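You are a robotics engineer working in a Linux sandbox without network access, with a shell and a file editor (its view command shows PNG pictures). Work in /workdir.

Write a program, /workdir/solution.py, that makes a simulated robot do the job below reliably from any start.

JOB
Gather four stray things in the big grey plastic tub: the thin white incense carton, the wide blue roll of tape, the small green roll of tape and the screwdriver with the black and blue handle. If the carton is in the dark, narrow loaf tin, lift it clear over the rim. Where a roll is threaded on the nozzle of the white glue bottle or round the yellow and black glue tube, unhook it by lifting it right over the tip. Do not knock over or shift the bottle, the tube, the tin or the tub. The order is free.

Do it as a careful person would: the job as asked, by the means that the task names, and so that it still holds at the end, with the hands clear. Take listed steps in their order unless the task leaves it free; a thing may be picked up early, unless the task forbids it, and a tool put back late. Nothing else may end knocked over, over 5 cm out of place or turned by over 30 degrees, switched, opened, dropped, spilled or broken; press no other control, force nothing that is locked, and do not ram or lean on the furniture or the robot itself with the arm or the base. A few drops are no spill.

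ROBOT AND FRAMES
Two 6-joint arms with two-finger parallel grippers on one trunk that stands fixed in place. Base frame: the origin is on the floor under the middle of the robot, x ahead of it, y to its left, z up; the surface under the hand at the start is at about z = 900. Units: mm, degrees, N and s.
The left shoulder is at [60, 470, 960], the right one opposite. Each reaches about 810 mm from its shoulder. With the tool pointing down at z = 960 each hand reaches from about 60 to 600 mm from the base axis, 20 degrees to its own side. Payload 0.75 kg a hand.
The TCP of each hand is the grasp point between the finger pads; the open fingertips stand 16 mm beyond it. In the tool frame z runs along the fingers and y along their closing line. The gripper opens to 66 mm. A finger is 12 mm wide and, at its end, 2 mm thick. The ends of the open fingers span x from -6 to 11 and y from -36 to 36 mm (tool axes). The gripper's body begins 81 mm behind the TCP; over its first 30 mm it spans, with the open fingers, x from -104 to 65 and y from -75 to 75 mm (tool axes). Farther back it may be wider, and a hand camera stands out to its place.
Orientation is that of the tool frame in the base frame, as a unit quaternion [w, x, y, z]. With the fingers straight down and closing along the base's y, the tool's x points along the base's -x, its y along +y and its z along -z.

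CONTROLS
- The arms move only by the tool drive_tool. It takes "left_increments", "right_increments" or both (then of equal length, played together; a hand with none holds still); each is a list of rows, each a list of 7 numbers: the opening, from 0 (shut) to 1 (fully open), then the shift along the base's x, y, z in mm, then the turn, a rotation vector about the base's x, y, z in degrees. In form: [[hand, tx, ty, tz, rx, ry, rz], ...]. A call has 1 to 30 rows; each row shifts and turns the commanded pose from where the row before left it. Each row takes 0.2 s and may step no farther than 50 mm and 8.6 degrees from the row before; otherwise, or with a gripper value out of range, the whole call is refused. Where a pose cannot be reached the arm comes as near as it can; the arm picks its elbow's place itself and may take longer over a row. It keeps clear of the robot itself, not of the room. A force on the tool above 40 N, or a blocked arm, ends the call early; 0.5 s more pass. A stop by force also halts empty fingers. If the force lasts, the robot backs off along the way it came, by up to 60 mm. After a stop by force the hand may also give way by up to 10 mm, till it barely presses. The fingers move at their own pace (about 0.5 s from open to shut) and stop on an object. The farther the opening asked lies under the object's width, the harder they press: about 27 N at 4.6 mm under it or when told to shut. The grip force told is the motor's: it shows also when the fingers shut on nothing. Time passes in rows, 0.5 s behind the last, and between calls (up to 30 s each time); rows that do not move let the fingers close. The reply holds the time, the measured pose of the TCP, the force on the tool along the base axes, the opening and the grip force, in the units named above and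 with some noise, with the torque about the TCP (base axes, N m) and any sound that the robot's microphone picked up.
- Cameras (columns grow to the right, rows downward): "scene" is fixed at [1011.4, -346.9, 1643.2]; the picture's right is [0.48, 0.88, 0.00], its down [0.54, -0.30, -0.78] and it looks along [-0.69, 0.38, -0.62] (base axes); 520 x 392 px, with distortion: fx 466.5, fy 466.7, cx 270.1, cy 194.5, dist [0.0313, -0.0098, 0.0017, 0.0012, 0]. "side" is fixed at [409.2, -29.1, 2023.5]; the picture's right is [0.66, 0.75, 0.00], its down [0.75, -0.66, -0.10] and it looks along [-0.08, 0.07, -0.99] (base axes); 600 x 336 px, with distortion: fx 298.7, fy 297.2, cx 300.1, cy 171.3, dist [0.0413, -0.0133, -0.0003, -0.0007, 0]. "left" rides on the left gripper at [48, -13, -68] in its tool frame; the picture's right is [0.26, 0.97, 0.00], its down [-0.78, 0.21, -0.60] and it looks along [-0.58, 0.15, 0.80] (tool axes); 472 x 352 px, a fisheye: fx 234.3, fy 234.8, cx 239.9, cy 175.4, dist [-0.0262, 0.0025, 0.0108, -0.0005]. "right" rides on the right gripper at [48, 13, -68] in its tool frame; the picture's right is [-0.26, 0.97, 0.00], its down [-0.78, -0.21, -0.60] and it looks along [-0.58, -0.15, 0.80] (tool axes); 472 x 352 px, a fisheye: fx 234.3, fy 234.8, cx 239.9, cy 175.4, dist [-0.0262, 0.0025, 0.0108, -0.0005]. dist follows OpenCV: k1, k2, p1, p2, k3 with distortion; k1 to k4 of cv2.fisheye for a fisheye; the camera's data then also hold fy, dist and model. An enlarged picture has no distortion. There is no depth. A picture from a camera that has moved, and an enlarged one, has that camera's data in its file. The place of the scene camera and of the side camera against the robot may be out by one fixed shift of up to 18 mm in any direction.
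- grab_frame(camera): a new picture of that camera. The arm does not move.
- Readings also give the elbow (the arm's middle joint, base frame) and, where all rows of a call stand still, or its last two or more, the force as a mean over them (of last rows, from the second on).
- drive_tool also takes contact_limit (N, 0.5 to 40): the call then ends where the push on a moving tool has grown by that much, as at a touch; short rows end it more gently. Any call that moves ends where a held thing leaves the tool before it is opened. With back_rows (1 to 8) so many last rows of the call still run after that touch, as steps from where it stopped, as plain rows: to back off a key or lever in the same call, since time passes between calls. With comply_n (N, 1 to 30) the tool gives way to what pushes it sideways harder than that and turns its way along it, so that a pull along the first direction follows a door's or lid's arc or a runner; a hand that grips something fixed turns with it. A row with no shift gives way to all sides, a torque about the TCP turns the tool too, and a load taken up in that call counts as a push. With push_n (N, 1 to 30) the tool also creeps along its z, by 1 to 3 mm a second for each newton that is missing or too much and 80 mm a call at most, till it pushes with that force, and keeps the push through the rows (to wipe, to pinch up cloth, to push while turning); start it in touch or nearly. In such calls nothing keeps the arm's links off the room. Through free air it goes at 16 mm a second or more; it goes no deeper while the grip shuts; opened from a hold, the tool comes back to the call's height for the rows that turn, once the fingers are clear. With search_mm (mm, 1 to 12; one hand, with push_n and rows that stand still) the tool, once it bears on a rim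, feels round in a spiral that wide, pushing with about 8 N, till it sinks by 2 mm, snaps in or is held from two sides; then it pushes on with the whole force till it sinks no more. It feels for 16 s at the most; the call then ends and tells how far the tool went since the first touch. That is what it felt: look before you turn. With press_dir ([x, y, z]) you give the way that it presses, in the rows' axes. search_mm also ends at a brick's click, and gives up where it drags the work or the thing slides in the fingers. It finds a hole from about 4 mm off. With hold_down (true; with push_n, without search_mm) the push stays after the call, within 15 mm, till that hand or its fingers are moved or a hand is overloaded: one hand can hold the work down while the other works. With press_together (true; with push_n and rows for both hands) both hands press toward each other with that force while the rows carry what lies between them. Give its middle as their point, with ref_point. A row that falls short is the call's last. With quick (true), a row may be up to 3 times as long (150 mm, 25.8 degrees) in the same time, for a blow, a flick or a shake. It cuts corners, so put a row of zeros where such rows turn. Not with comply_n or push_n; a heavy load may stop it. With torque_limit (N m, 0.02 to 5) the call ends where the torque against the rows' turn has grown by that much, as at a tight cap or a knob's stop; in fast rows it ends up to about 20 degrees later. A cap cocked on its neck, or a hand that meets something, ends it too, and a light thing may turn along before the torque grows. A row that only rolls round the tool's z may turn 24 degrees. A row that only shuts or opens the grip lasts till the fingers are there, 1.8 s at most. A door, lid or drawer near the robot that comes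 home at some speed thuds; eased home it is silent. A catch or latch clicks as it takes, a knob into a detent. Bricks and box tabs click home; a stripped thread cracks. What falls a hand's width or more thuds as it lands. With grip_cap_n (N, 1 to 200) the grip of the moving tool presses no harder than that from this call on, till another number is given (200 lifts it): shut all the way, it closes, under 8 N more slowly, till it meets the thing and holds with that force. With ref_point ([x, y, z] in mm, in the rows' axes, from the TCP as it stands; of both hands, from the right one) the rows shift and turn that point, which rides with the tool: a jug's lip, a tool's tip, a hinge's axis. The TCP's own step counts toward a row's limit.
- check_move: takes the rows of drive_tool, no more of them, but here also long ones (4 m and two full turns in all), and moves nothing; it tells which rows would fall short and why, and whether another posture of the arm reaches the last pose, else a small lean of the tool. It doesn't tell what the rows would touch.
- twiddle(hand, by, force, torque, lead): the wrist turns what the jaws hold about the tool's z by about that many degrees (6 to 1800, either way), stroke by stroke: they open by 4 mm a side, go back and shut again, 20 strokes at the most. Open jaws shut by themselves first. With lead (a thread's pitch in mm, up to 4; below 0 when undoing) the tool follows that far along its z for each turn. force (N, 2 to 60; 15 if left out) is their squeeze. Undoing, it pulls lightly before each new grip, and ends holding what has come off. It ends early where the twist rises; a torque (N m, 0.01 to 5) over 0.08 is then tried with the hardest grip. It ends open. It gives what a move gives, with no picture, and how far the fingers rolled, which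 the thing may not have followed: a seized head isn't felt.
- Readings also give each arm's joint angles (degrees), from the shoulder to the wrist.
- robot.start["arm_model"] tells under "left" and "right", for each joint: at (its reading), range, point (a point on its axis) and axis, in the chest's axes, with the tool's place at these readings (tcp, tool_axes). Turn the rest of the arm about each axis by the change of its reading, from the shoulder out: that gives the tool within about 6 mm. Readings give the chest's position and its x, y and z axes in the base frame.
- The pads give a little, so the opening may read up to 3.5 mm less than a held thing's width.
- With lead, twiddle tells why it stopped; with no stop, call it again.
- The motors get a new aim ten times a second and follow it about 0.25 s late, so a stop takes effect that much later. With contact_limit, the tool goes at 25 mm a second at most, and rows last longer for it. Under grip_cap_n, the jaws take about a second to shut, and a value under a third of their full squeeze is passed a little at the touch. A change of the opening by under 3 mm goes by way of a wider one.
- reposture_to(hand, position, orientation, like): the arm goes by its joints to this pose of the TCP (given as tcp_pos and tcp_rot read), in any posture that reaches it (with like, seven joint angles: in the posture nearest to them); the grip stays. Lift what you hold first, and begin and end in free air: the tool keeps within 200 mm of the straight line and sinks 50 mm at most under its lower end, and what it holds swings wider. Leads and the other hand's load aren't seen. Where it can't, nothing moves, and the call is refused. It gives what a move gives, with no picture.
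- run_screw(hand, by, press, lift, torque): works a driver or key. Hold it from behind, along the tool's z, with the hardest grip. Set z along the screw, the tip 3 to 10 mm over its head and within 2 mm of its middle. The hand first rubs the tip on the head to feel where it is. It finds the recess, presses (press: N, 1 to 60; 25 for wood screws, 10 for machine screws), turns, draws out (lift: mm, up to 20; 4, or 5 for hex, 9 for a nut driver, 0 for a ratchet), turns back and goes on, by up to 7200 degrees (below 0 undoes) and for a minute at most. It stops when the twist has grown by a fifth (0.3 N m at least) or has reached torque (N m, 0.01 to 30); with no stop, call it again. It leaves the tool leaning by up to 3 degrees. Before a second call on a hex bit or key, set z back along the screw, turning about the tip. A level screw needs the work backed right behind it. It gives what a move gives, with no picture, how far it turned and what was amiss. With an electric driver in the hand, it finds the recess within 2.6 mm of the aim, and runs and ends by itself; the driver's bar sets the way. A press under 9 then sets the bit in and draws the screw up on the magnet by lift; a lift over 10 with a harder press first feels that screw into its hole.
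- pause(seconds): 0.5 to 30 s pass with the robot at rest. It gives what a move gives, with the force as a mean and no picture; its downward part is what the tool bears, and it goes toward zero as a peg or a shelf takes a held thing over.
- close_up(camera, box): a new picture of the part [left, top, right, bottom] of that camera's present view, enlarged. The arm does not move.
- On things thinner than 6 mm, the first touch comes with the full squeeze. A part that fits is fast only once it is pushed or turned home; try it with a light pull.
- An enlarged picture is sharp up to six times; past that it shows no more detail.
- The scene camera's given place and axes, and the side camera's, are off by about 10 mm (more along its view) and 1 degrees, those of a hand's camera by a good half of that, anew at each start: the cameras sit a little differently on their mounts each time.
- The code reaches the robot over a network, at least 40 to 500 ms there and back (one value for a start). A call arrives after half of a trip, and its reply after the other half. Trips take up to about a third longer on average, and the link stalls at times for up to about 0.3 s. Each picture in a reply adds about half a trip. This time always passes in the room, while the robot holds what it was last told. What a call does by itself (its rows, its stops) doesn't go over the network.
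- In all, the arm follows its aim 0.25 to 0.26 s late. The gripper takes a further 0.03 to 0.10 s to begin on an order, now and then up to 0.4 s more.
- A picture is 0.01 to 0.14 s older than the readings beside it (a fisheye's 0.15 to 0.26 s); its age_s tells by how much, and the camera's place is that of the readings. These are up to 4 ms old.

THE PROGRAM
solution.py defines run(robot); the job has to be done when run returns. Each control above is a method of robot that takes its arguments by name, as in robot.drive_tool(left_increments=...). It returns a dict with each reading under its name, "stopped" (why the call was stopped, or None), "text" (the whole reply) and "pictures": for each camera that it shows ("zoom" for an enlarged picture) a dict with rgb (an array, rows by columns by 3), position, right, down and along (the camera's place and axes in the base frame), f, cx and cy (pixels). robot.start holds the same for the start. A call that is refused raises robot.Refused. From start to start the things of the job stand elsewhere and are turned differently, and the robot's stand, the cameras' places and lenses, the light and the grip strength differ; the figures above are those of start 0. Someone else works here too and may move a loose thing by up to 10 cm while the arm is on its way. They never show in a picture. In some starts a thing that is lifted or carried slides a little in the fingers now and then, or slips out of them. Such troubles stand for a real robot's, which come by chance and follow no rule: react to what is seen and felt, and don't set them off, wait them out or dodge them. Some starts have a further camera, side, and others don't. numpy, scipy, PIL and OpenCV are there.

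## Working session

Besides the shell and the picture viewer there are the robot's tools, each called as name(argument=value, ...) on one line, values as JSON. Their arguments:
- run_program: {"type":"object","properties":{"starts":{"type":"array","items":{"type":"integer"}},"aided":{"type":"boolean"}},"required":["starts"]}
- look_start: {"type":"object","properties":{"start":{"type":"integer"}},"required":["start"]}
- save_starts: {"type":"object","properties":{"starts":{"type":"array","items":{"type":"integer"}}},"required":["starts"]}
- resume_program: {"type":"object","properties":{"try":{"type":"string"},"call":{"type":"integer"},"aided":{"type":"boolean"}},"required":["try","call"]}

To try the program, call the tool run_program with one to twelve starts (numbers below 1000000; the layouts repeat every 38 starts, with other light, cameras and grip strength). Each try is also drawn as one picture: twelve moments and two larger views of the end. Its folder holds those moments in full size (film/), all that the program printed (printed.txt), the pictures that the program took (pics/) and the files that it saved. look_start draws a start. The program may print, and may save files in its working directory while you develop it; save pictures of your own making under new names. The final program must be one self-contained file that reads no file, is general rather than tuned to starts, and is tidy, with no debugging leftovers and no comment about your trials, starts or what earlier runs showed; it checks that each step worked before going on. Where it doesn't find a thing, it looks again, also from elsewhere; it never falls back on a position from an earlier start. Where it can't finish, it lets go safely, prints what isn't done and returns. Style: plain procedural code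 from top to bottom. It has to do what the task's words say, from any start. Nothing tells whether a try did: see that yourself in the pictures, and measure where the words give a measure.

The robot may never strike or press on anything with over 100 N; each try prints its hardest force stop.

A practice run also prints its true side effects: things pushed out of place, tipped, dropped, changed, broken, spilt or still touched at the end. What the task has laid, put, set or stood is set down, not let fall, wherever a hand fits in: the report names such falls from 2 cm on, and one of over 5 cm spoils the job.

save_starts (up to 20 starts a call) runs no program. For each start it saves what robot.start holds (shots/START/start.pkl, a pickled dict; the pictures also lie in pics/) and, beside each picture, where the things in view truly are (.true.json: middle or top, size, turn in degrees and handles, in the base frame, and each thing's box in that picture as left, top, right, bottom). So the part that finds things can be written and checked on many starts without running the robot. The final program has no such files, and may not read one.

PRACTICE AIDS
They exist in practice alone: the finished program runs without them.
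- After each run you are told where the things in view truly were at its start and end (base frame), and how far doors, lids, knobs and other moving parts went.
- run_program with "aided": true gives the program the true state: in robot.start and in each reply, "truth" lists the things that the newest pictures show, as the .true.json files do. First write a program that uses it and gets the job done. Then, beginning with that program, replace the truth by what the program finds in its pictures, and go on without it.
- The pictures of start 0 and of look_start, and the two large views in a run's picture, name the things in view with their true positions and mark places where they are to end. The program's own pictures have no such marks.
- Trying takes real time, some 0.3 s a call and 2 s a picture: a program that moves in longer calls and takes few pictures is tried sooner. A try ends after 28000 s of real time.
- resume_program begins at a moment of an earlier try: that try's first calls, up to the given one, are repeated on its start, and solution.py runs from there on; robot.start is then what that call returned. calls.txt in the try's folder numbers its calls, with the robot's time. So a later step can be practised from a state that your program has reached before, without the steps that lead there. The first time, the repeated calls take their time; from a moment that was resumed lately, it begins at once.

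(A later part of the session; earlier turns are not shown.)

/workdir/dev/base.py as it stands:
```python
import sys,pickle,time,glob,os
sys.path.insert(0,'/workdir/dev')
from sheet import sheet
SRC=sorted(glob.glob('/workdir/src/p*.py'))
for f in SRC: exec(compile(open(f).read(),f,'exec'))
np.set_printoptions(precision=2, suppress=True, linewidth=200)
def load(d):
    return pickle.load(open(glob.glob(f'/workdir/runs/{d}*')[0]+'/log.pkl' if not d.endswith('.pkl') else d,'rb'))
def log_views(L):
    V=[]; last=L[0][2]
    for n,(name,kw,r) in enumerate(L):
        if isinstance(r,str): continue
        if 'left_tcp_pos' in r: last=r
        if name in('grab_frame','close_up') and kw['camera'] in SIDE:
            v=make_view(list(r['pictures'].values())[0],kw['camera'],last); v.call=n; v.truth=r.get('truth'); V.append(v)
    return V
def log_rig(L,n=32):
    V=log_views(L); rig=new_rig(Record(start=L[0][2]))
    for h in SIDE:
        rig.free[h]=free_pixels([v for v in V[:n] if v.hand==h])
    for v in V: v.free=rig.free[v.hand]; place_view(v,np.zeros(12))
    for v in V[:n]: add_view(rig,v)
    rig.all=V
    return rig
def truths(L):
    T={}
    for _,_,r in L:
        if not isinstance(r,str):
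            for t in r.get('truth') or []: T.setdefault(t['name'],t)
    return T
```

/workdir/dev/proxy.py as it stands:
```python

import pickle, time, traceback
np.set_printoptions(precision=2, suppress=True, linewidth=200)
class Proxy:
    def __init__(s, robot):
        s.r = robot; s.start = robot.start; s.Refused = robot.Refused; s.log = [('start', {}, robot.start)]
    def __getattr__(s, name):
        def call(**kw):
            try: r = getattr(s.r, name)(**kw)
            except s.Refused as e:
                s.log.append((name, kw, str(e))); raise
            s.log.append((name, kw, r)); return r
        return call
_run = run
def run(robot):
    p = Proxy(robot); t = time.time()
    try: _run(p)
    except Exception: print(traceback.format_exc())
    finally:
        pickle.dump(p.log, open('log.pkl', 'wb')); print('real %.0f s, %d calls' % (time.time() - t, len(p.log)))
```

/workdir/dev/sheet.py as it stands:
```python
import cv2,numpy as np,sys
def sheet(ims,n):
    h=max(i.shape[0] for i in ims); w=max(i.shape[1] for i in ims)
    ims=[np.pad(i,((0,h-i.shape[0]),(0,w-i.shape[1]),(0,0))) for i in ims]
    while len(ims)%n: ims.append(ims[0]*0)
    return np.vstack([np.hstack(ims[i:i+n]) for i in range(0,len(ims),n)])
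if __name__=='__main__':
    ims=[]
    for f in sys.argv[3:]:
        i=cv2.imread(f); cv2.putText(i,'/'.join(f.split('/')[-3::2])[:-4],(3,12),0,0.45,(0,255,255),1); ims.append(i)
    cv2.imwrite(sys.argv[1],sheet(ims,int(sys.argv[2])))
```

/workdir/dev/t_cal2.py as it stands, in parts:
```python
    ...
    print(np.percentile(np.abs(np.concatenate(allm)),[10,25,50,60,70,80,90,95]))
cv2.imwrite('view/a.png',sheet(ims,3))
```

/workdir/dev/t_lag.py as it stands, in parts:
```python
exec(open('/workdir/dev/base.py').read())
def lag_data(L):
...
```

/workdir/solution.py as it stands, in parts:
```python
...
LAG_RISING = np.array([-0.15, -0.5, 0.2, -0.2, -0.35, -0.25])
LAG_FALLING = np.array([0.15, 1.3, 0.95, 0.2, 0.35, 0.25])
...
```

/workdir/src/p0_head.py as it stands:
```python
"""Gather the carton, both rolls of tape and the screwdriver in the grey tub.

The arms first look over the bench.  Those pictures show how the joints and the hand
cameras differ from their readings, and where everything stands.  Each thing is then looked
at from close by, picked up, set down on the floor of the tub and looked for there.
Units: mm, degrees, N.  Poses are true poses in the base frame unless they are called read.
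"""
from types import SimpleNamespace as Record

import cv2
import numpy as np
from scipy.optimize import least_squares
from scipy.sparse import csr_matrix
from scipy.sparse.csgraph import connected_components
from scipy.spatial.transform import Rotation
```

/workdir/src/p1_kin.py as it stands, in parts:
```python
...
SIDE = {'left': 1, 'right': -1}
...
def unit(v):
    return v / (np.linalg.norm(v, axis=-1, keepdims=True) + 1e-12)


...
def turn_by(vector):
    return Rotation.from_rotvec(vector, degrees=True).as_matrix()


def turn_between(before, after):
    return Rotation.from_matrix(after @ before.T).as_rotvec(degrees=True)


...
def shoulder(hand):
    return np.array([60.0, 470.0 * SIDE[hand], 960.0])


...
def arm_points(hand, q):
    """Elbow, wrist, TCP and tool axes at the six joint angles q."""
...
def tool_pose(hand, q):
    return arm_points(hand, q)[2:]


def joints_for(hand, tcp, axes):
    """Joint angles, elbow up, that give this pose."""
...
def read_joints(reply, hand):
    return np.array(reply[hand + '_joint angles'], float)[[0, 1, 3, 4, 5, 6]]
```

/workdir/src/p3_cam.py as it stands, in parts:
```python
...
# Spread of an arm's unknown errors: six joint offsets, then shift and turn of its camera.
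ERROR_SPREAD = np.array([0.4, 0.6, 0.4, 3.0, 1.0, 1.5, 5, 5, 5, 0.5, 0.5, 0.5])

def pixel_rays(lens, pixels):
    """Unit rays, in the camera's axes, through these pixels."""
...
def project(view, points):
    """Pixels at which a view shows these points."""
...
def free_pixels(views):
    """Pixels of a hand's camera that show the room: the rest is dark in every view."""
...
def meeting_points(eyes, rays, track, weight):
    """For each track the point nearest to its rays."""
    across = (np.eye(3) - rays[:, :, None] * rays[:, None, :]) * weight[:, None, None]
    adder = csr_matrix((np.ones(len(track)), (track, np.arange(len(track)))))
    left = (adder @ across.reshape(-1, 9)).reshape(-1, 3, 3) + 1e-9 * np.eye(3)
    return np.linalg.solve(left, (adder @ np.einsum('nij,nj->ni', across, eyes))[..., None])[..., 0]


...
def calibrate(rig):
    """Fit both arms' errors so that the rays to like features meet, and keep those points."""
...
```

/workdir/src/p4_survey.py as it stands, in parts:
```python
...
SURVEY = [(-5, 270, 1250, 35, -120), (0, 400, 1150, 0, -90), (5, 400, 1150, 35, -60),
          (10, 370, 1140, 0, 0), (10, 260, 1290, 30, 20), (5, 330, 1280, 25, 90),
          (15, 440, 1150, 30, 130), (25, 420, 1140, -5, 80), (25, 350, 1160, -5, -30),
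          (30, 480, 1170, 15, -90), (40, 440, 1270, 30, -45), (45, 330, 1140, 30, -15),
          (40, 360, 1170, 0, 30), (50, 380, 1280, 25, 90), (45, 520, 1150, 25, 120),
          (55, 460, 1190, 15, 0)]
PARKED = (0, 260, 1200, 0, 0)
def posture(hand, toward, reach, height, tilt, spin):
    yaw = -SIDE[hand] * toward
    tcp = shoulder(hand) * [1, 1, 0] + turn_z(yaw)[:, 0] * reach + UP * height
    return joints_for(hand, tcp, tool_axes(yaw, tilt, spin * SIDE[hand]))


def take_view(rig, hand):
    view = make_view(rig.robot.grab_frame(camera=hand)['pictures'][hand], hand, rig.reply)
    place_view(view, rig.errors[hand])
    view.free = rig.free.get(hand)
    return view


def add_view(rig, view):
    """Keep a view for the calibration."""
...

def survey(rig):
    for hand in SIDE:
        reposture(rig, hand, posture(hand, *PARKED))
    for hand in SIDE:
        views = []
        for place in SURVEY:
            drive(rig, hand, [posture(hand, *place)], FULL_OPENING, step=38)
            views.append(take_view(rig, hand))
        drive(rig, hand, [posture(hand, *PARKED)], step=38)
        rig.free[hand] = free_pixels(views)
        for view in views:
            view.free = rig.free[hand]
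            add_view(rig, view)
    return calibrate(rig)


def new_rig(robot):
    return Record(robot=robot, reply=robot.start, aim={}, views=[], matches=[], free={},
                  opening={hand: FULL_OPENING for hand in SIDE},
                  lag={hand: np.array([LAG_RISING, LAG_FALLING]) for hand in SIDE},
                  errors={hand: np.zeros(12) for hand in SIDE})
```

```bash
cd /workdir && cat > src/p2_move.py <<'E'
# ---------------------------------------------------------------- moving the arms

FULL_OPENING = 66.0
FAST, STEADY, SLOW = 40, 14, 5  # mm a row


def joints_now(rig, hand):
    return read_joints(rig.reply, hand) + rig.errors[hand][:6]


def pose_now(rig, hand):
    return tool_pose(hand, joints_now(rig, hand))


def joint_lags(rig, hand, q):
    """Friction and weight leave each joint off its aim: by row 0 as it rises, row 1 as it falls."""
    _, wrist, tcp, _ = arm_points(hand, q)
    wrist_out, tcp_out = [np.linalg.norm((p - shoulder(hand))[:2]) / 1000 for p in (wrist, tcp)]
    droop = 1.5 * (tcp_out - wrist_out)
    return rig.lag[hand] + [[-0.2, -0.15 + 0.7 * wrist_out, 0.0, -0.1, droop - 0.22, -0.2],
                            [0.2, 0.7 + 3.3 * wrist_out, 0.8, 0.1, droop + 0.15, 0.2]]


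def reposture(rig, hand, q):
    """Go by the joints to a posture in free air, which also settles what the arm's aim is."""
    aim = q - rig.errors[hand][:6]
    tcp, axes = tool_pose(hand, aim)
    x, y, z, w = Rotation.from_matrix(axes).as_quat()
    rig.reply = rig.robot.reposture_to(hand=hand, position=tcp.tolist(), orientation=[w, x, y, z],
                                       like=np.insert(aim, 2, 0).tolist())
    rig.aim[hand] = aim


def lead_aims(rig, hand, path, step):
    """Aims, one a row, that draw the joints along the path; and each joint's last one-way run."""
    last, aims, run = read_joints(rig.reply, hand), [rig.aim[hand]], np.zeros(6)
    for q in np.reshape(path, (-1, 6)) - rig.errors[hand][:6]:
        moves = np.abs(q - last) > 0.06
        lead = -np.where(q > last, *joint_lags(rig, hand, q))
        taken_up = np.where(moves, last + lead, aims[-1])
        if step < FAST and np.abs(taken_up - aims[-1]).max() > 0.6:
            aims.append(taken_up)
        start, goal = aims[-1], np.where(moves, q + lead, taken_up)
        poses = [tool_pose(hand, a) for a in np.linspace(start, goal, 5)]
        size = max(max(np.linalg.norm(p1 - p0), 5 * np.linalg.norm(turn_between(r0, r1)))
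                   for (p0, r0), (p1, r1) in zip(poses, poses[1:]))
        aims += list(np.linspace(start, goal, int(4 * size / step) + 2)[1:])
        run = np.where(moves, np.where((q - last) * run > 0, run, 0) + q - last, run)
        last = np.where(moves, q, last)
    return aims, run


def drive(rig, paths, step=FAST, **options):
    """Take each named arm through its joint positions.  False if the move was stopped."""
    plans = {hand: lead_aims(rig, hand, path, step) for hand, path in paths.items()}
    count = max(len(aims) for aims, _ in plans.values()) + 1
    rows = {}
    for hand, (aims, _) in plans.items():
        poses = [tool_pose(hand, a) for a in aims + aims[-1:] * (count - len(aims))]
        rows[hand + '_increments'] = [
            [rig.opening[hand] / FULL_OPENING, *(p1 - p0).tolist(), *turn_between(r0, r1).tolist()]
            for (p0, r0), (p1, r1) in zip(poses, poses[1:])]
    for first in range(0, count - 1, 30):
        rig.reply = rig.robot.drive_tool(**{k: v[first:first + 30] for k, v in rows.items()}, **options)
        if rig.reply['stopped']:
            rig.aim.update({hand: read_joints(rig.reply, hand) for hand in paths})
            return False
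    for hand, (aims, run) in plans.items():
        rig.aim[hand] = aims[-1]
        surprise = read_joints(rig.reply, hand) - aims[-1] - joint_lags(rig, hand, aims[-1])
        rig.lag[hand] += surprise * [run > 0.25, run < -0.25] * (0.7 if step < FAST else 0.25)
    return True


def straight(hand, start, end, spacing=10):
    """Joint positions along the straight way between two poses."""
    shift, turn = end[0] - start[0], turn_between(start[1], end[1])
    count = int(max(np.linalg.norm(shift), 5 * np.linalg.norm(turn)) / spacing) + 1
    return np.array([joints_for(hand, start[0] + t * shift, turn_by(t * turn) @ start[1])
                     for t in np.arange(1, count + 1) / count])


E
python3 - <<'E'
s=open('/workdir/src/p4_survey.py').read()
a=s.index('def survey'); b=s.index('def new_rig')
s=s[:a]+'''def survey(rig):
    """One arm looks from its own side to the middle while the other goes the opposite way."""
    for hand in SIDE:
        reposture(rig, hand, posture(hand, *PARKED))
    views = []
    for left, right in zip(SURVEY, SURVEY[::-1]):
        drive(rig, {'left': posture('left', *left), 'right': posture('right', *right)})
        views += [take_view(rig, hand) for hand in SIDE]
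    drive(rig, {hand: posture(hand, *PARKED) for hand in SIDE})
    rig.free = {hand: free_pixels([v for v in views if v.hand == hand]) for hand in SIDE}
    for view in views:
        view.free = rig.free[view.hand]
        add_view(rig, view)
    return calibrate(rig)


'''+s[b:].replace("np.array([LAG_RISING, LAG_FALLING])","np.zeros((2, 6))")
open('/workdir/src/p4_survey.py','w').write(s)
s=open('/workdir/src/p3_cam.py').read()
s=s.replace("[0.4, 0.6, 0.4, 3.0, 1.0, 1.5, 5, 5, 5, 0.5, 0.5, 0.5]","[0.8, 0.4, 0.3, 3.0, 1.0, 1.5, 8, 8, 8, 0.5, 0.5, 0.4]")
open('/workdir/src/p3_cam.py','w').write(s)
E
cat > dev/x1.py <<'E'
def run(robot):
    rig = new_rig(robot)
    n = survey(rig)
    print(n, rig.errors['left'], rig.errors['right'])
E
cat src/p0_head.py src/p1_kin.py src/p2_move.py src/p3_cam.py src/p4_survey.py dev/x1.py dev/proxy.py > solution.py
```

```text
(no output)
```

run_program(starts=[0,4,7,10,12,16,17,18,22,28,34,37], aided=true)

```text
start 0: the program ran to its end; ended at 59 s after 51 calls; force stops 0; side effects: none; picture: runs/009_start0/film.png
truly, at the start (base frame, mm): incense box middle [349.0, 139.0, 911.0], turned -87.0 degrees; scrap tub middle [380.0, -100.0, 945.0], turned -90.0 degrees; insulating tape middle [454.0, -334.0, 1030.0], turned -115.0 degrees; masking tape middle [340.0, -357.0, 912.0], turned -90.0 degrees; bit screwdriver middle [572.0, 353.0, 914.0], turned 108.0 degrees; contact glue tube middle [330.0, -340.0, 975.0], turned -90.0 degrees; glue bottle middle [454.0, -334.0, 987.0], turned -115.0 degrees; loaf tin middle [365.0, 140.0, 935.0], turned 3.0 degrees; 13 amp fuse middle [527.0, -212.0, 903.0], turned -10.0 degrees; small heating element middle [655.0, 515.0, 934.0], turned 80.0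 degrees
truly, at the end (base frame, mm): incense box middle [349.0, 139.0, 911.0], turned -87.0 degrees; scrap tub middle [380.0, -100.0, 945.0], turned -90.0 degrees; insulating tape middle [454.0, -334.0, 1030.0], turned -115.0 degrees; masking tape middle [340.0, -357.0, 912.0], turned -90.0 degrees; bit screwdriver middle [572.0, 353.0, 914.0], turned 108.0 degrees; contact glue tube middle [330.0, -340.0, 975.0], turned -90.0 degrees; glue bottle middle [454.0, -334.0, 987.0], turned -115.0 degrees; loaf tin middle [365.0, 140.0, 935.0], turned 3.0 degrees; support batten middle [555.0, -680.0, 922.0], turned -90.0 degrees; small heating element middle [655.0, 515.0, 934.0], turned 80.0 degrees; 13 amp fuse middle [527.0, -212.0, 903.0], turned -10.0 degrees
truly, parts that move: driver trigger slides from 0 (shut) to 8 (open) mm: -0 at the start, -0 to -0 on the way, -0 at the end; driver chuck turns from 0 (shut) to 360 (open) degrees: -0 at the start, -0 to -0 on the way, -0 at the end; direction switch slides from -4 (shut) to 4 (open) mm: -0 at the start, -0 to -0 on the way, -0 at the end; meter dial turns from 0 (shut) to 165 (open) degrees: 0 at the start, 0 to 0 on the way, 0 at the end
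{'left': 815, 'right': 960} [ 0.37 -0.17 -0.36 -1.42  0.71  1.92  4.52 -6.63 -3.07 -0.62  0.67 -0.12] [ 0.52 -0.36  0.   -1.15  0.83 -1.13 -6.56 -3.75  7.03 -0.39  0.41 -0.08]
real 160 s, 52 calls

start 4: the program ran to its end; ended at 73 s after 51 calls; force stops 0; side effects: none; picture: runs/009_start4/film.png
truly, at the start (base frame, mm): incense box middle [349.0, 145.0, 911.0], turned -90.0 degrees; scrap tub middle [380.0, -100.0, 945.0], turned -90.0 degrees; insulating tape middle [437.0, -318.0, 1030.0], turned 80.0 degrees; masking tape middle [340.0, -357.0, 912.0], turned -90.0 degrees; bit screwdriver middle [572.0, 353.0, 914.0], turned 108.0 degrees; contact glue tube middle [330.0, -340.0, 975.0], turned -90.0 degrees; glue bottle middle [437.0, -318.0, 987.0], turned 79.0 degrees; loaf tin middle [365.0, 145.0, 935.0], turned 0.0 degrees; 13 amp fuse middle [527.0, -212.0, 903.0], turned -10.0 degrees; small heating element middle [655.0, 515.0, 934.0], turned 80.0 degrees
truly, at the end (base frame, mm): incense box middle [349.0, 145.0, 911.0], turned -90.0 degrees; scrap tub middle [380.0, -100.0, 945.0], turned -90.0 degrees; insulating tape middle [437.0, -318.0, 1030.0], turned 80.0 degrees; masking tape middle [340.0, -357.0, 912.0], turned -90.0 degrees; bit screwdriver middle [572.0, 353.0, 914.0], turned 108.0 degrees; contact glue tube middle [330.0, -340.0, 975.0], turned -90.0 degrees; glue bottle middle [437.0, -318.0, 987.0], turned 79.0 degrees; loaf tin middle [365.0, 145.0, 935.0], turned 0.0 degrees; flat bit middle [547.0, -453.0, 903.0], turned -50.0 degrees; support batten middle [555.0, -680.0, 922.0], turned -90.0 degrees; small heating element middle [655.0, 515.0, 934.0], turned 80.0 degrees; 13 amp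 fuse middle [527.0, -212.0, 903.0], turned -10.0 degrees
truly, parts that move: driver trigger slides from 0 (shut) to 8 (open) mm: -0 at the start, -0 to -0 on the way, -0 at the end; driver chuck turns from 0 (shut) to 360 (open) degrees: -0 at the start, -0 to -0 on the way, -0 at the end; direction switch slides from -4 (shut) to 4 (open) mm: -0 at the start, -0 to -0 on the way, -0 at the end; meter dial turns from 0 (shut) to 165 (open) degrees: 0 at the start, 0 to 0 on the way, 0 at the end
{'left': 903, 'right': 995} [ 0.41  0.36  0.08 -2.86  0.91  0.05 -8.41  7.84  9.03  0.11  0.01 -0.03] [ 0.45  0.22 -0.08  0.52 -1.36 -4.55  2.52  0.31 -1.91  0.06  0.02 -0.32]
real 181 s, 52 calls

start 7: the program ran to its end; ended at 63 s after 51 calls; force stops 0; side effects: none; picture: runs/009_start7/film.png
truly, at the start (base frame, mm): incense box middle [449.0, 245.0, 911.0], turned -90.0 degrees; scrap tub middle [480.0, 0.0, 945.0], turned -90.0 degrees; insulating tape middle [548.0, -206.0, 1030.0], turned -119.0 degrees; masking tape middle [440.0, -257.0, 912.0], turned -90.0 degrees; bit screwdriver middle [672.0, 453.0, 914.0], turned 108.0 degrees; contact glue tube middle [430.0, -240.0, 975.0], turned -90.0 degrees; glue bottle middle [548.0, -206.0, 987.0], turned -119.0 degrees; loaf tin middle [465.0, 245.0, 935.0], turned 0.0 degrees; support batten middle [655.0, -580.0, 922.0], turned -90.0 degrees; flat bit middle [647.0, -353.0, 903.0], turned -50.0 degrees
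truly, at the end (base frame, mm): incense box middle [449.0, 245.0, 911.0], turned -90.0 degrees; scrap tub middle [480.0, 0.0, 945.0], turned -90.0 degrees; insulating tape middle [548.0, -206.0, 1030.0], turned -119.0 degrees; masking tape middle [440.0, -257.0, 912.0], turned -90.0 degrees; bit screwdriver middle [672.0, 453.0, 914.0], turned 108.0 degrees; contact glue tube middle [430.0, -240.0, 975.0], turned -90.0 degrees; glue bottle middle [548.0, -206.0, 987.0], turned -119.0 degrees; loaf tin middle [465.0, 245.0, 935.0], turned 0.0 degrees
truly, parts that move: direction switch slides from -4 (shut) to 4 (open) mm: -0 at the start, -0 to -0 on the way, -0 at the end; driver trigger slides from 0 (shut) to 8 (open) mm: -0 at the start, -0 to -0 on the way, -0 at the end; meter dial turns from 0 (shut) to 165 (open) degrees: 0 at the start, 0 to 0 on the way, 0 at the end
{'left': 961, 'right': 753} [-0.46 -0.07  0.02  2.69 -0.33  2.25 -2.83  0.5   4.71 -0.48  0.58 -0.17] [-0.95  0.11  0.07  1.64  0.82  0.63 -3.13  5.96 -0.19  0.07 -0.07  0.03]
real 174 s, 52 calls

start 10: the program ran to its end; ended at 66 s after 51 calls; force stops 0; side effects: none; picture: runs/009_start10/film.png
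truly, at the start (base frame, mm): incense box middle [399.0, 195.0, 911.0], turned -90.0 degrees; scrap tub middle [430.0, -50.0, 945.0], turned -90.0 degrees; insulating tape middle [513.0, -296.0, 1030.0], turned -178.0 degrees; masking tape middle [390.0, -307.0, 912.0], turned -90.0 degrees; bit screwdriver middle [622.0, 403.0, 914.0], turned 108.0 degrees; contact glue tube middle [380.0, -290.0, 975.0], turned -90.0 degrees; glue bottle middle [513.0, -296.0, 987.0], turned -179.0 degrees; loaf tin middle [415.0, 195.0, 935.0], turned 0.0 degrees; flat bit middle [597.0, -403.0, 903.0], turned -50.0 degrees; support batten middle [605.0, -630.0, 922.0], turned -90.0 degrees
truly, at the end (base frame, mm): incense box middle [399.0, 195.0, 911.0], turned -90.0 degrees; scrap tub middle [430.0, -50.0, 945.0], turned -90.0 degrees; insulating tape middle [513.0, -296.0, 1030.0], turned -178.0 degrees; masking tape middle [390.0, -307.0, 912.0], turned -90.0 degrees; bit screwdriver middle [622.0, 403.0, 914.0], turned 108.0 degrees; contact glue tube middle [380.0, -290.0, 975.0], turned -90.0 degrees; glue bottle middle [513.0, -296.0, 987.0], turned -179.0 degrees; loaf tin middle [415.0, 195.0, 935.0], turned 0.0 degrees; flat bit middle [597.0, -403.0, 903.0], turned -50.0 degrees; support batten middle [605.0, -630.0, 922.0], turned -90.0 degrees
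truly, parts that move: direction switch slides from -4 (shut) to 4 (open) mm: -0 at the start, -0 to -0 on the way, -0 at the end; driver trigger slides from 0 (shut) to 8 (open) mm: -0 at the start, -0 to -0 on the way, -0 at the end; driver chuck turns from 0 (shut) to 360 (open) degrees: -0 at the start, -0 to -0 on the way, -0 at the end; meter dial turns from 0 (shut) to 165 (open) degrees: 0 at the start, 0 to 0 on the way, 0 at the end
{'left': 1037, 'right': 710} [-0.5   0.12 -0.7   1.21  1.92 -2.84 -8.15  6.05  9.23 -0.46 -0.22  0.19] [ -0.14  -0.37   0.06   0.94   0.61   1.7    3.24   8.3  -11.42   0.09  -0.36   0.11]
real 175 s, 52 calls

start 12: the program ran to its end; ended at 63 s after 51 calls; force stops 0; side effects: none; picture: runs/009_start12/film.png
truly, at the start (base frame, mm): incense box middle [449.0, 145.0, 911.0], turned -90.0 degrees; scrap tub middle [480.0, -100.0, 945.0], turned -90.0 degrees; insulating tape middle [567.0, -407.0, 1030.0], turned -102.0 degrees; masking tape middle [440.0, -357.0, 912.0], turned -90.0 degrees; bit screwdriver middle [672.0, 353.0, 914.0], turned 108.0 degrees; contact glue tube middle [430.0, -340.0, 975.0], turned -90.0 degrees; glue bottle middle [567.0, -407.0, 987.0], turned -103.0 degrees; loaf tin middle [465.0, 145.0, 935.0], turned 0.0 degrees
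truly, at the end (base frame, mm): incense box middle [449.0, 145.0, 911.0], turned -90.0 degrees; scrap tub middle [480.0, -100.0, 945.0], turned -90.0 degrees; insulating tape middle [567.0, -407.0, 1030.0], turned -102.0 degrees; masking tape middle [440.0, -357.0, 912.0], turned -90.0 degrees; bit screwdriver middle [672.0, 353.0, 914.0], turned 108.0 degrees; contact glue tube middle [430.0, -340.0, 975.0], turned -90.0 degrees; glue bottle middle [567.0, -407.0, 987.0], turned -103.0 degrees; loaf tin middle [465.0, 145.0, 935.0], turned 0.0 degrees
truly, parts that move: direction switch slides from -4 (shut) to 4 (open) mm: -0 at the start, -0 to -0 on the way, -0 at the end; driver trigger slides from 0 (shut) to 8 (open) mm: -0 at the start, -0 to -0 on the way, -0 at the end; meter dial turns from 0 (shut) to 165 (open) degrees: 0 at the start, 0 to 0 on the way, 0 at the end
{'left': 781, 'right': 690} [-0.63  0.14 -0.57  1.03  1.51 -1.86 -6.1   3.33  6.73  0.24 -0.21  0.12] [ 1.4   0.25 -0.65 -3.61  0.64  4.92 -1.24 -0.05  7.32 -0.5   0.35  0.36]
real 157 s, 52 calls

start 16: the program ran to its end; ended at 62 s after 51 calls; force stops 0; side effects: none; picture: runs/009_start16/film.png
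truly, at the start (base frame, mm): incense box middle [349.0, 145.0, 911.0], turned -90.0 degrees; scrap tub middle [355.0, -100.0, 945.0], turned -88.0 degrees; insulating tape middle [437.0, -386.0, 1030.0], turned 95.0 degrees; masking tape middle [340.0, -357.0, 912.0], turned -90.0 degrees; bit screwdriver middle [572.0, 353.0, 914.0], turned 108.0 degrees; contact glue tube middle [330.0, -340.0, 975.0], turned -90.0 degrees; glue bottle middle [437.0, -386.0, 987.0], turned 95.0 degrees; loaf tin middle [365.0, 145.0, 935.0], turned 0.0 degrees; 13 amp fuse middle [527.0, -212.0, 903.0], turned -10.0 degrees; small heating element middle [655.0, 515.0, 934.0], turned 80.0 degrees
truly, at the end (base frame, mm): incense box middle [349.0, 145.0, 911.0], turned -90.0 degrees; scrap tub middle [355.0, -100.0, 945.0], turned -88.0 degrees; insulating tape middle [437.0, -386.0, 1030.0], turned 95.0 degrees; masking tape middle [340.0, -357.0, 912.0], turned -90.0 degrees; bit screwdriver middle [572.0, 353.0, 914.0], turned 108.0 degrees; contact glue tube middle [330.0, -340.0, 975.0], turned -90.0 degrees; glue bottle middle [437.0, -386.0, 987.0], turned 95.0 degrees; loaf tin middle [365.0, 145.0, 935.0], turned 0.0 degrees; flat bit middle [547.0, -453.0, 903.0], turned -50.0 degrees; support batten middle [555.0, -680.0, 922.0], turned -90.0 degrees; small heating element middle [655.0, 515.0, 934.0], turned 80.0 degrees; 13 amp fuse middle [527.0, -212.0, 903.0], turned -10.0 degrees
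truly, parts that move: direction switch slides from -4 (shut) to 4 (open) mm: -0 at the start, -0 to -0 on the way, -0 at the end; driver trigger slides from 0 (shut) to 8 (open) mm: -0 at the start, -0 to -0 on the way, -0 at the end; driver chuck turns from 0 (shut) to 360 (open) degrees: -0 at the start, -0 to -0 on the way, -0 at the end; meter dial turns from 0 (shut) to 165 (open) degrees: 0 at the start, 0 to 0 on the way, 0 at the end
{'left': 926, 'right': 882} [-0.05 -0.09 -0.36 -1.18  2.25 -3.4  -6.27  0.69 -2.88 -0.23 -0.36  0.25] [ 0.39 -0.33 -0.11  0.23 -0.3   1.09 -6.37  6.42 -0.91 -0.57 -0.86  0.05]
real 175 s, 52 calls

start 17: the program ran to its end; ended at 66 s after 51 calls; force stops 0; side effects: none; picture: runs/009_start17/film.png
truly, at the start (base frame, mm): incense box middle [349.0, 195.0, 911.0], turned -90.0 degrees; scrap tub middle [353.0, -80.0, 945.0], turned 86.0 degrees; insulating tape middle [458.0, -298.0, 1030.0], turned 143.0 degrees; masking tape middle [340.0, -307.0, 912.0], turned -90.0 degrees; bit screwdriver middle [572.0, 403.0, 914.0], turned 108.0 degrees; contact glue tube middle [330.0, -290.0, 975.0], turned -90.0 degrees; glue bottle middle [458.0, -298.0, 987.0], turned 143.0 degrees; loaf tin middle [365.0, 195.0, 935.0], turned 0.0 degrees; 13 amp fuse middle [527.0, -162.0, 903.0], turned -10.0 degrees; small heating element middle [655.0, 565.0, 934.0], turned 80.0 degrees
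truly, at the end (base frame, mm): incense box middle [349.0, 195.0, 911.0], turned -90.0 degrees; scrap tub middle [353.0, -80.0, 945.0], turned 86.0 degrees; insulating tape middle [458.0, -298.0, 1030.0], turned 143.0 degrees; masking tape middle [340.0, -307.0, 912.0], turned -90.0 degrees; bit screwdriver middle [572.0, 403.0, 914.0], turned 108.0 degrees; contact glue tube middle [330.0, -290.0, 975.0], turned -90.0 degrees; glue bottle middle [458.0, -298.0, 987.0], turned 143.0 degrees; loaf tin middle [365.0, 195.0, 935.0], turned 0.0 degrees; support batten middle [555.0, -630.0, 922.0], turned -90.0 degrees; small heating element middle [655.0, 565.0, 934.0], turned 80.0 degrees; cross bit middle [655.0, 431.0, 912.0], turned 108.0 degrees; impact driver middle [740.0, 384.0, 1039.0], turned -67.0 degrees
truly, parts that move: driver trigger slides from 0 (shut) to 8 (open) mm: -0 at the start, -0 to -0 on the way, -0 at the end; direction switch slides from -4 (shut) to 4 (open) mm: -0 at the start, -0 to -0 on the way, -0 at the end; driver chuck turns from 0 (shut) to 360 (open) degrees: -0 at the start, -0 to -0 on the way, -0 at the end; meter dial turns from 0 (shut) to 165 (open) degrees: 0 at the start, 0 to 0 on the way, 0 at the end
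{'left': 938, 'right': 962} [-0.63 -0.19 -0.64 -0.76  0.69 -0.1   6.91 -2.34  4.27  0.52  0.29  0.01] [-0.28 -0.24 -0.72  3.25 -2.43 -1.59  0.55  3.49 -8.66 -0.13 -0.04 -0.12]
real 179 s, 52 calls

start 18: the program ran to its end; ended at 66 s after 51 calls; force stops 0; side effects: none; picture: runs/009_start18/film.png
truly, at the start (base frame, mm): incense box middle [432.0, 249.0, 911.0], turned -87.0 degrees; scrap tub middle [480.0, 0.0, 945.0], turned -90.0 degrees; insulating tape middle [568.0, -237.0, 1030.0], turned -74.0 degrees; masking tape middle [440.0, -257.0, 912.0], turned -90.0 degrees; bit screwdriver middle [672.0, 453.0, 914.0], turned 108.0 degrees; contact glue tube middle [430.0, -240.0, 975.0], turned -90.0 degrees; glue bottle middle [568.0, -237.0, 987.0], turned -75.0 degrees; loaf tin middle [448.0, 250.0, 935.0], turned 3.0 degrees; support batten middle [655.0, -580.0, 922.0], turned -90.0 degrees; flat bit middle [647.0, -353.0, 903.0], turned -50.0 degrees
truly, at the end (base frame, mm): incense box middle [432.0, 249.0, 911.0], turned -87.0 degrees; scrap tub middle [480.0, 0.0, 945.0], turned -90.0 degrees; insulating tape middle [568.0, -237.0, 1030.0], turned -74.0 degrees; masking tape middle [440.0, -257.0, 912.0], turned -90.0 degrees; bit screwdriver middle [672.0, 453.0, 914.0], turned 108.0 degrees; contact glue tube middle [430.0, -240.0, 975.0], turned -90.0 degrees; glue bottle middle [568.0, -237.0, 987.0], turned -75.0 degrees; loaf tin middle [448.0, 250.0, 935.0], turned 3.0 degrees; support batten middle [655.0, -580.0, 922.0], turned -90.0 degrees
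truly, parts that move: direction switch slides from -4 (shut) to 4 (open) mm: -0 at the start, -0 to -0 on the way, -0 at the end; driver trigger slides from 0 (shut) to 8 (open) mm: -0 at the start, -0 to -0 on the way, -0 at the end; meter dial turns from 0 (shut) to 165 (open) degrees: 0 at the start, 0 to 0 on the way, 0 at the end; driver chuck turns from 0 (shut) to 360 (open) degrees: -0 at the start, -0 to -0 on the way, -0 at the end
{'left': 890, 'right': 769} [ 1.25  0.28 -0.41 -4.02  0.82  0.43 -1.63 -1.41 -3.92 -0.44 -0.18 -0.03] [ 0.9   0.4  -0.21 -2.15 -0.13  2.25  0.94  1.3  -1.59  0.11 -0.07  0.16]
real 171 s, 52 calls

start 22: the program ran to its end; ended at 54 s after 51 calls; force stops 0; side effects: none; picture: runs/009_start22/film.png
truly, at the start (base frame, mm): incense box middle [349.0, 145.0, 911.0], turned -90.0 degrees; scrap tub middle [380.0, -100.0, 945.0], turned -90.0 degrees; insulating tape middle [452.0, -424.0, 1030.0], turned -141.0 degrees; masking tape middle [340.0, -357.0, 912.0], turned -90.0 degrees; bit screwdriver middle [572.0, 353.0, 914.0], turned 108.0 degrees; contact glue tube middle [330.0, -340.0, 975.0], turned -90.0 degrees; glue bottle middle [452.0, -424.0, 987.0], turned -141.0 degrees; loaf tin middle [365.0, 145.0, 935.0], turned 0.0 degrees; small heating element middle [655.0, 515.0, 934.0], turned 80.0 degrees
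truly, at the end (base frame, mm): incense box middle [349.0, 145.0, 911.0], turned -90.0 degrees; scrap tub middle [380.0, -100.0, 945.0], turned -90.0 degrees; insulating tape middle [452.0, -424.0, 1030.0], turned -141.0 degrees; masking tape middle [340.0, -357.0, 912.0], turned -90.0 degrees; bit screwdriver middle [572.0, 353.0, 914.0], turned 108.0 degrees; contact glue tube middle [330.0, -340.0, 975.0], turned -90.0 degrees; glue bottle middle [452.0, -424.0, 987.0], turned -141.0 degrees; loaf tin middle [365.0, 145.0, 935.0], turned 0.0 degrees; support batten middle [555.0, -680.0, 922.0], turned -90.0 degrees; small heating element middle [655.0, 515.0, 934.0], turned 80.0 degrees
truly, parts that move: driver trigger slides from 0 (shut) to 8 (open) mm: -0 at the start, -0 to -0 on the way, -0 at the end; driver chuck turns from 0 (shut) to 360 (open) degrees: -0 at the start, -0 to -0 on the way, -0 at the end; direction switch slides from -4 (shut) to 4 (open) mm: -0 at the start, -0 to -0 on the way, -0 at the end; meter dial turns from 0 (shut) to 165 (open) degrees: 0 at the start, 0 to 0 on the way, 0 at the end
{'left': 949, 'right': 1048} [-0.7   0.28 -0.61  1.13  1.07 -4.99  1.26 -0.77 -6.6   0.18  0.14  0.35] [  2.02   0.36  -0.57  -4.43   0.16   3.05 -11.17   3.55   9.98  -0.3    0.47   0.23]
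real 164 s, 52 calls

start 28: the program ran to its end; ended at 62 s after 51 calls; force stops 0; side effects: none; picture: runs/009_start28/film.png
truly, at the start (base frame, mm): incense box middle [399.0, 245.0, 911.0], turned -90.0 degrees; scrap tub middle [401.0, 6.0, 945.0], turned -86.0 degrees; insulating tape middle [508.0, -254.0, 1030.0], turned 141.0 degrees; masking tape middle [390.0, -257.0, 912.0], turned -90.0 degrees; bit screwdriver middle [622.0, 453.0, 914.0], turned 108.0 degrees; contact glue tube middle [380.0, -240.0, 975.0], turned -90.0 degrees; glue bottle middle [508.0, -254.0, 987.0], turned 141.0 degrees; loaf tin middle [415.0, 245.0, 935.0], turned 0.0 degrees; support batten middle [605.0, -580.0, 922.0], turned -90.0 degrees; flat bit middle [597.0, -353.0, 903.0], turned -50.0 degrees
truly, at the end (base frame, mm): incense box middle [399.0, 245.0, 911.0], turned -90.0 degrees; scrap tub middle [401.0, 6.0, 945.0], turned -86.0 degrees; insulating tape middle [508.0, -254.0, 1030.0], turned 141.0 degrees; masking tape middle [390.0, -257.0, 912.0], turned -90.0 degrees; bit screwdriver middle [622.0, 453.0, 914.0], turned 108.0 degrees; contact glue tube middle [380.0, -240.0, 975.0], turned -90.0 degrees; glue bottle middle [508.0, -254.0, 987.0], turned 141.0 degrees; loaf tin middle [415.0, 245.0, 935.0], turned 0.0 degrees; support batten middle [605.0, -580.0, 922.0], turned -90.0 degrees; flat bit middle [597.0, -353.0, 903.0], turned -50.0 degrees
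truly, parts that move: driver trigger slides from 0 (shut) to 8 (open) mm: -0 at the start, -0 to -0 on the way, -0 at the end; direction switch slides from -4 (shut) to 4 (open) mm: -0 at the start, -0 to -0 on the way, -0 at the end; driver chuck turns from 0 (shut) to 360 (open) degrees: -0 at the start, -0 to -0 on the way, -0 at the end; meter dial turns from 0 (shut) to 165 (open) degrees: 0 at the start, 0 to 0 on the way, 0 at the end
{'left': 981, 'right': 963} [ 0.39  0.28 -0.46  0.13 -0.56  5.14  3.93 -3.69 -1.76  0.11 -0.4  -0.36] [ 0.65  0.05  0.13 -3.    0.44  1.41 -7.46 -2.62  6.94 -0.16  0.4   0.11]
real 161 s, 52 calls

start 34: the program ran to its end; ended at 78 s after 51 calls; force stops 0; side effects: none; picture: runs/009_start34/film.png
truly, at the start (base frame, mm): incense box middle [394.0, 152.0, 911.0], turned -99.0 degrees; scrap tub middle [430.0, -100.0, 945.0], turned -90.0 degrees; insulating tape middle [497.0, -334.0, 1030.0], turned 125.0 degrees; masking tape middle [390.0, -357.0, 912.0], turned -90.0 degrees; bit screwdriver middle [622.0, 353.0, 914.0], turned 108.0 degrees; contact glue tube middle [380.0, -340.0, 975.0], turned -90.0 degrees; glue bottle middle [497.0, -334.0, 987.0], turned 125.0 degrees; loaf tin middle [410.0, 149.0, 935.0], turned -10.0 degrees
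truly, at the end (base frame, mm): incense box middle [394.0, 152.0, 911.0], turned -99.0 degrees; scrap tub middle [430.0, -100.0, 945.0], turned -90.0 degrees; insulating tape middle [497.0, -334.0, 1030.0], turned 125.0 degrees; masking tape middle [390.0, -357.0, 912.0], turned -90.0 degrees; bit screwdriver middle [622.0, 353.0, 914.0], turned 108.0 degrees; contact glue tube middle [380.0, -340.0, 975.0], turned -90.0 degrees; glue bottle middle [497.0, -334.0, 987.0], turned 125.0 degrees; loaf tin middle [410.0, 149.0, 935.0], turned -10.0 degrees; flat bit middle [597.0, -453.0, 903.0], turned -50.0 degrees
truly, parts that move: driver trigger slides from 0 (shut) to 8 (open) mm: -0 at the start, -0 to -0 on the way, -0 at the end; driver chuck turns from 0 (shut) to 360 (open) degrees: -0 at the start, -0 to -0 on the way, -0 at the end; direction switch slides from -4 (shut) to 4 (open) mm: -0 at the start, -0 to -0 on the way, -0 at the end; meter dial turns from 0 (shut) to 165 (open) degrees: 0 at the start, 0 to 0 on the way, 0 at the end
{'left': 834, 'right': 824} [ 0.7   0.22 -0.6  -1.32 -0.96 -4.23 -1.78  0.86  1.5  -0.08 -0.69  0.29] [ -0.35   0.11  -0.57   0.68   0.02   1.89  10.74   0.77 -14.07  -0.45  -0.15   0.14]
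real 174 s, 52 calls

start 37: the program ran to its end; ended at 67 s after 51 calls; force stops 0; side effects: none; picture: runs/009_start37/film.png
truly, at the start (base frame, mm): incense box middle [489.0, 182.0, 911.0], turned 91.0 degrees; scrap tub middle [480.0, -50.0, 945.0], turned -90.0 degrees; insulating tape middle [552.0, -333.0, 1030.0], turned -126.0 degrees; masking tape middle [440.0, -307.0, 912.0], turned -90.0 degrees; bit screwdriver middle [672.0, 403.0, 914.0], turned 108.0 degrees; contact glue tube middle [430.0, -290.0, 975.0], turned -90.0 degrees; glue bottle middle [552.0, -333.0, 987.0], turned -126.0 degrees; loaf tin middle [473.0, 182.0, 935.0], turned -179.0 degrees
truly, at the end (base frame, mm): incense box middle [489.0, 182.0, 911.0], turned 91.0 degrees; scrap tub middle [480.0, -50.0, 945.0], turned -90.0 degrees; insulating tape middle [552.0, -333.0, 1030.0], turned -126.0 degrees; masking tape middle [440.0, -307.0, 912.0], turned -90.0 degrees; bit screwdriver middle [672.0, 403.0, 914.0], turned 108.0 degrees; contact glue tube middle [430.0, -290.0, 975.0], turned -90.0 degrees; glue bottle middle [552.0, -333.0, 987.0], turned -126.0 degrees; loaf tin middle [473.0, 182.0, 935.0], turned -179.0 degrees
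truly, parts that move: driver trigger slides from 0 (shut) to 8 (open) mm: -0 at the start, -0 to -0 on the way, -0 at the end; direction switch slides from -4 (shut) to 4 (open) mm: -0 at the start, -0 to -0 on the way, -0 at the end; driver chuck turns from 0 (shut) to 360 (open) degrees: -0 at the start, -0 to -0 on the way, -0 at the end; meter dial turns from 0 (shut) to 165 (open) degrees: 0 at the start, 0 to 0 on the way, 0 at the end
{'left': 889, 'right': 752} [-0.58 -0.01 -0.43  1.39  1.04  1.72  6.21  2.55 -4.26 -0.15  0.39 -0.14] [-0.11  0.04 -0.18  0.44  0.48  3.1  -5.04 -1.76  5.47 -0.01 -0.31  0.23]
real 174 s, 52 calls
```

```bash
cd /workdir && cat > dev/mkcache.py <<'E'
exec(open('/workdir/dev/base.py').read())
for d in sorted(glob.glob('/workdir/runs/00[79]_*')):
    n=os.path.basename(d); L=load(d+'/log.pkl'); rig=log_rig(L); k=calibrate(rig); rig.truth=truths(L); rig.robot=None; rig.reply={k:v for k,v in rig.reply.items() if k!='pictures'}
    pickle.dump(rig,open(f'/workdir/cache/{n.split("start")[1]}.pkl','wb'))
E
mkdir -p cache; time python3 dev/mkcache.py; cat >> dev/base.py <<'E'
def cached(only=None):
    for f in sorted(glob.glob('/workdir/cache/*.pkl'),key=lambda f:int(os.path.basename(f)[:-4])):
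        n=int(os.path.basename(f)[:-4])
        if only is None or n in only: yield n,pickle.load(open(f,'rb'))
E
python3 - <<'E'
exec(open('/workdir/dev/base.py').read())
ims=[]; O={0:[],1:[]}
for n,rig in cached():
    for h in SIDE:
        V=[v for v in rig.views if v.hand==h]
        b=np.percentile([v.rgb.max(2) for v in V],75,axis=0).astype(np.float32)
        v=V[0]; e=v.mount+rig.errors[h][6:9]; A=turn_by(rig.errors[h][9:])@v.mount_axes
        for k,s in enumerate((-1,1)):
            u=project(v,v.tcp+v.tool@[6,33*s,16]); x,y=u.round().astype(int)
            c=cv2.resize(b[y-20:y+20,x-20:x+20],None,fx=4,fy=4,interpolation=cv2.INTER_CUBIC); c=cv2.cvtColor(np.clip(c,0,255).astype(np.uint8),cv2.COLOR_GRAY2BGR)
            for P in ([9,33*s,16],[9,35*s,16],[3,33*s,16],[3,35*s,16],[11,33*s,0],[11,40.5*s,0],[-6,33*s,0]):
                p=(project(v,v.tcp+v.tool@P)-[x-20,y-20]+.5)*4; cv2.circle(c,(int(p[0]),int(p[1])),2,(0,0,255),-1)
            cv2.putText(c,f'{n}{h[0]}',(2,12),0,.45,(0,255,255)); ims.append(c)
cv2.imwrite('view/a.png',sheet(ims,8))
E
```

```text
real	1m16.084s
user	1m58.672s
sys	0m11.804s
```

View /workdir/view/a.png

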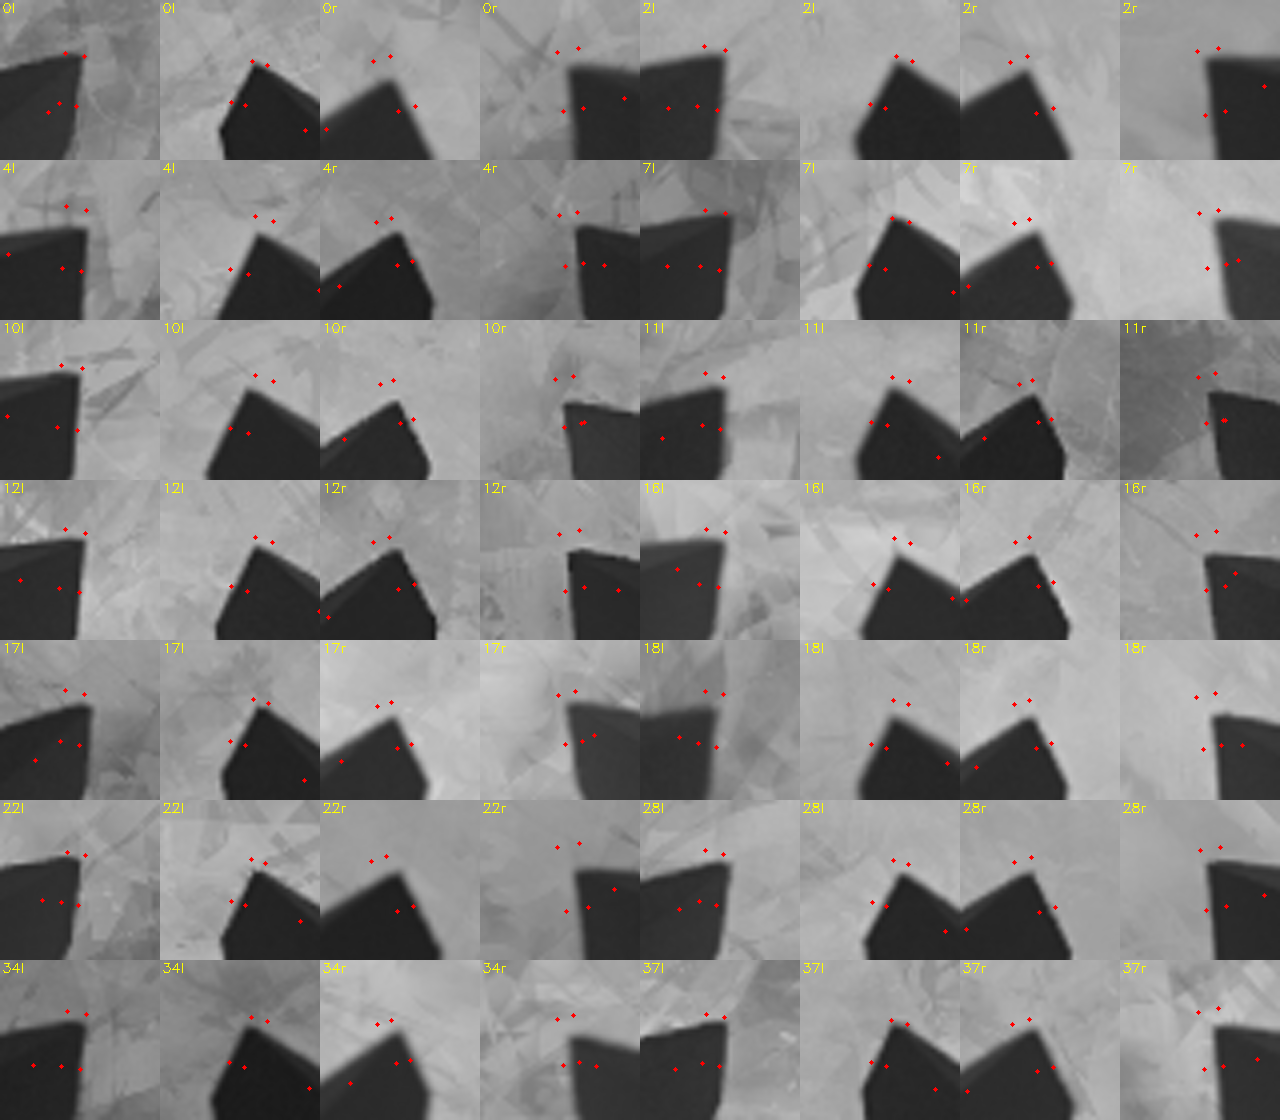

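```bash
cd /workdir && cat > dev/t_tip.py <<'E'
exec(open('/workdir/dev/base.py').read())
def tip_pixel(b,guess,inward):
    x,y=np.round(guess).astype(int); c=cv2.resize(b[y-16:y+16,x-16:x+16],None,fx=4,fy=4,interpolation=cv2.INTER_CUBIC)
    lo,hi=np.percentile(c,[8,75]); m=c<lo+0.45*(hi-lo)
    k,lab=cv2.connectedComponents(m.astype(np.uint8)); big=np.argmax(np.bincount(lab[-1])[1:])+1
    ys,xs=np.nonzero(lab==big); s=xs*inward[0]+ys*inward[1]; i=s>s.max()-1.5
    return (np.array([xs[i].mean(),ys[i].mean()])+.5)/4-.5+[x-16,y-16]
O={}
for n,rig in cached():
    for h in SIDE:
        V=[v for v in rig.views if v.hand==h]
        b=np.percentile([v.rgb.max(2) for v in V],75,axis=0).astype(np.float32)
        v=V[0]; e=v.mount+rig.errors[h][6:9]; A=turn_by(rig.errors[h][9:])@v.mount_axes
        for s in (-1,1):
            u=project(v,v.tcp+v.tool@[8,33*s,15]); d=unit(u-project(v,v.tcp+v.tool@[2,40*s,0]))
            t=tip_pixel(b,u,d); O.setdefault(s,[]).append((n,h,e,A@pixel_rays(v.lens,t)))
for s in O:
    E=np.array([o[2] for o in O[s]]); R=np.array([o[3] for o in O[s]])
    X=meeting_points(E,R,np.zeros(len(E),int),np.ones(len(E)))[0]; print(s,X)
    for X in (X,np.array([8,33*s,15.])):
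        res=(X-E)-R*((X-E)*R).sum(1,keepdims=True)
        for h in SIDE:
            k=np.array([o[1]==h for o in O[s]]); print(X,h,res[k].mean(0),res[k].std(0))
E
python3 dev/t_tip.py
```

```text
-1 [  7.57 -33.01  15.5 ]
[  7.57 -33.01  15.5 ] left [-0.46 -0.04 -0.23] [0.45 0.43 0.23]
[  7.57 -33.01  15.5 ] right [0.46 0.04 0.23] [0.32 0.37 0.27]
[  8. -33.  15.] left [-0.28 -0.18 -0.19] [0.46 0.43 0.23]
[  8. -33.  15.] right [ 0.68 -0.21  0.19] [0.32 0.37 0.27]
1 [ 6.99 34.2  16.54]
[ 6.99 34.2  16.54] left [-0.31  0.02 -0.16] [0.48 0.38 0.33]
[ 6.99 34.2  16.54] right [ 0.31 -0.02  0.16] [0.51 0.4  0.24]
[ 8. 33. 15.] left [-0.14 -0.22  0.04] [0.51 0.37 0.33]
[ 8. 33. 15.] right [ 0.52 -0.8   0.43] [0.49 0.38 0.22]
```

```bash
cd /workdir && cat > dev/t_rect.py <<'E'
exec(open('/workdir/dev/base.py').read())
def rect(v,z,xs,ys):
    G=np.stack([*np.meshgrid(xs,ys,indexing='ij'),np.full((len(xs),len(ys)),z)],-1); uv=project(v,G).astype(np.float32)
    ok=cv2.remap(v.free.astype(np.uint8),uv,None,cv2.INTER_NEAREST)>0
    d=unit(G-v.eye); ok&=(d[...,2]<-0.55)&(d@v.axes[:,2]>0)
    return cv2.remap(v.rgb,uv,None,cv2.INTER_LINEAR).astype(np.float32),ok
ims=[]
xs=np.arange(150,850,2.); ys=np.arange(-600,650,2.)
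import warnings; warnings.simplefilter('ignore')
for n,rig in cached([0,17,34]):
    for z in (912,990):
        R=[rect(v,z,xs,ys) for v in rig.views]
        S=np.array([np.where(ok[...,None],im,np.nan) for im,ok in R]); 
        if z==912: ims.append(np.nan_to_num(np.nanmedian(S,0))[...,::-1].astype(np.uint8))
        else:
            G=[]
            for im,ok in R:
                g=np.log(im.mean(2)+10); m=np.hypot(cv2.Sobel(g,-1,1,0),cv2.Sobel(g,-1,0,1))/8; G.append(np.where(cv2.erode(ok.astype(np.uint8),np.ones((3,3)))>0,m,np.nan))
            m=np.nan_to_num(np.nanmedian(G,0)); ims.append(np.repeat(np.clip(m*2500,0,255).astype(np.uint8)[...,None],3,2))
cv2.imwrite('view/a.png',sheet(ims,2))
E
python3 dev/t_rect.py
```

```text
(no output)
```

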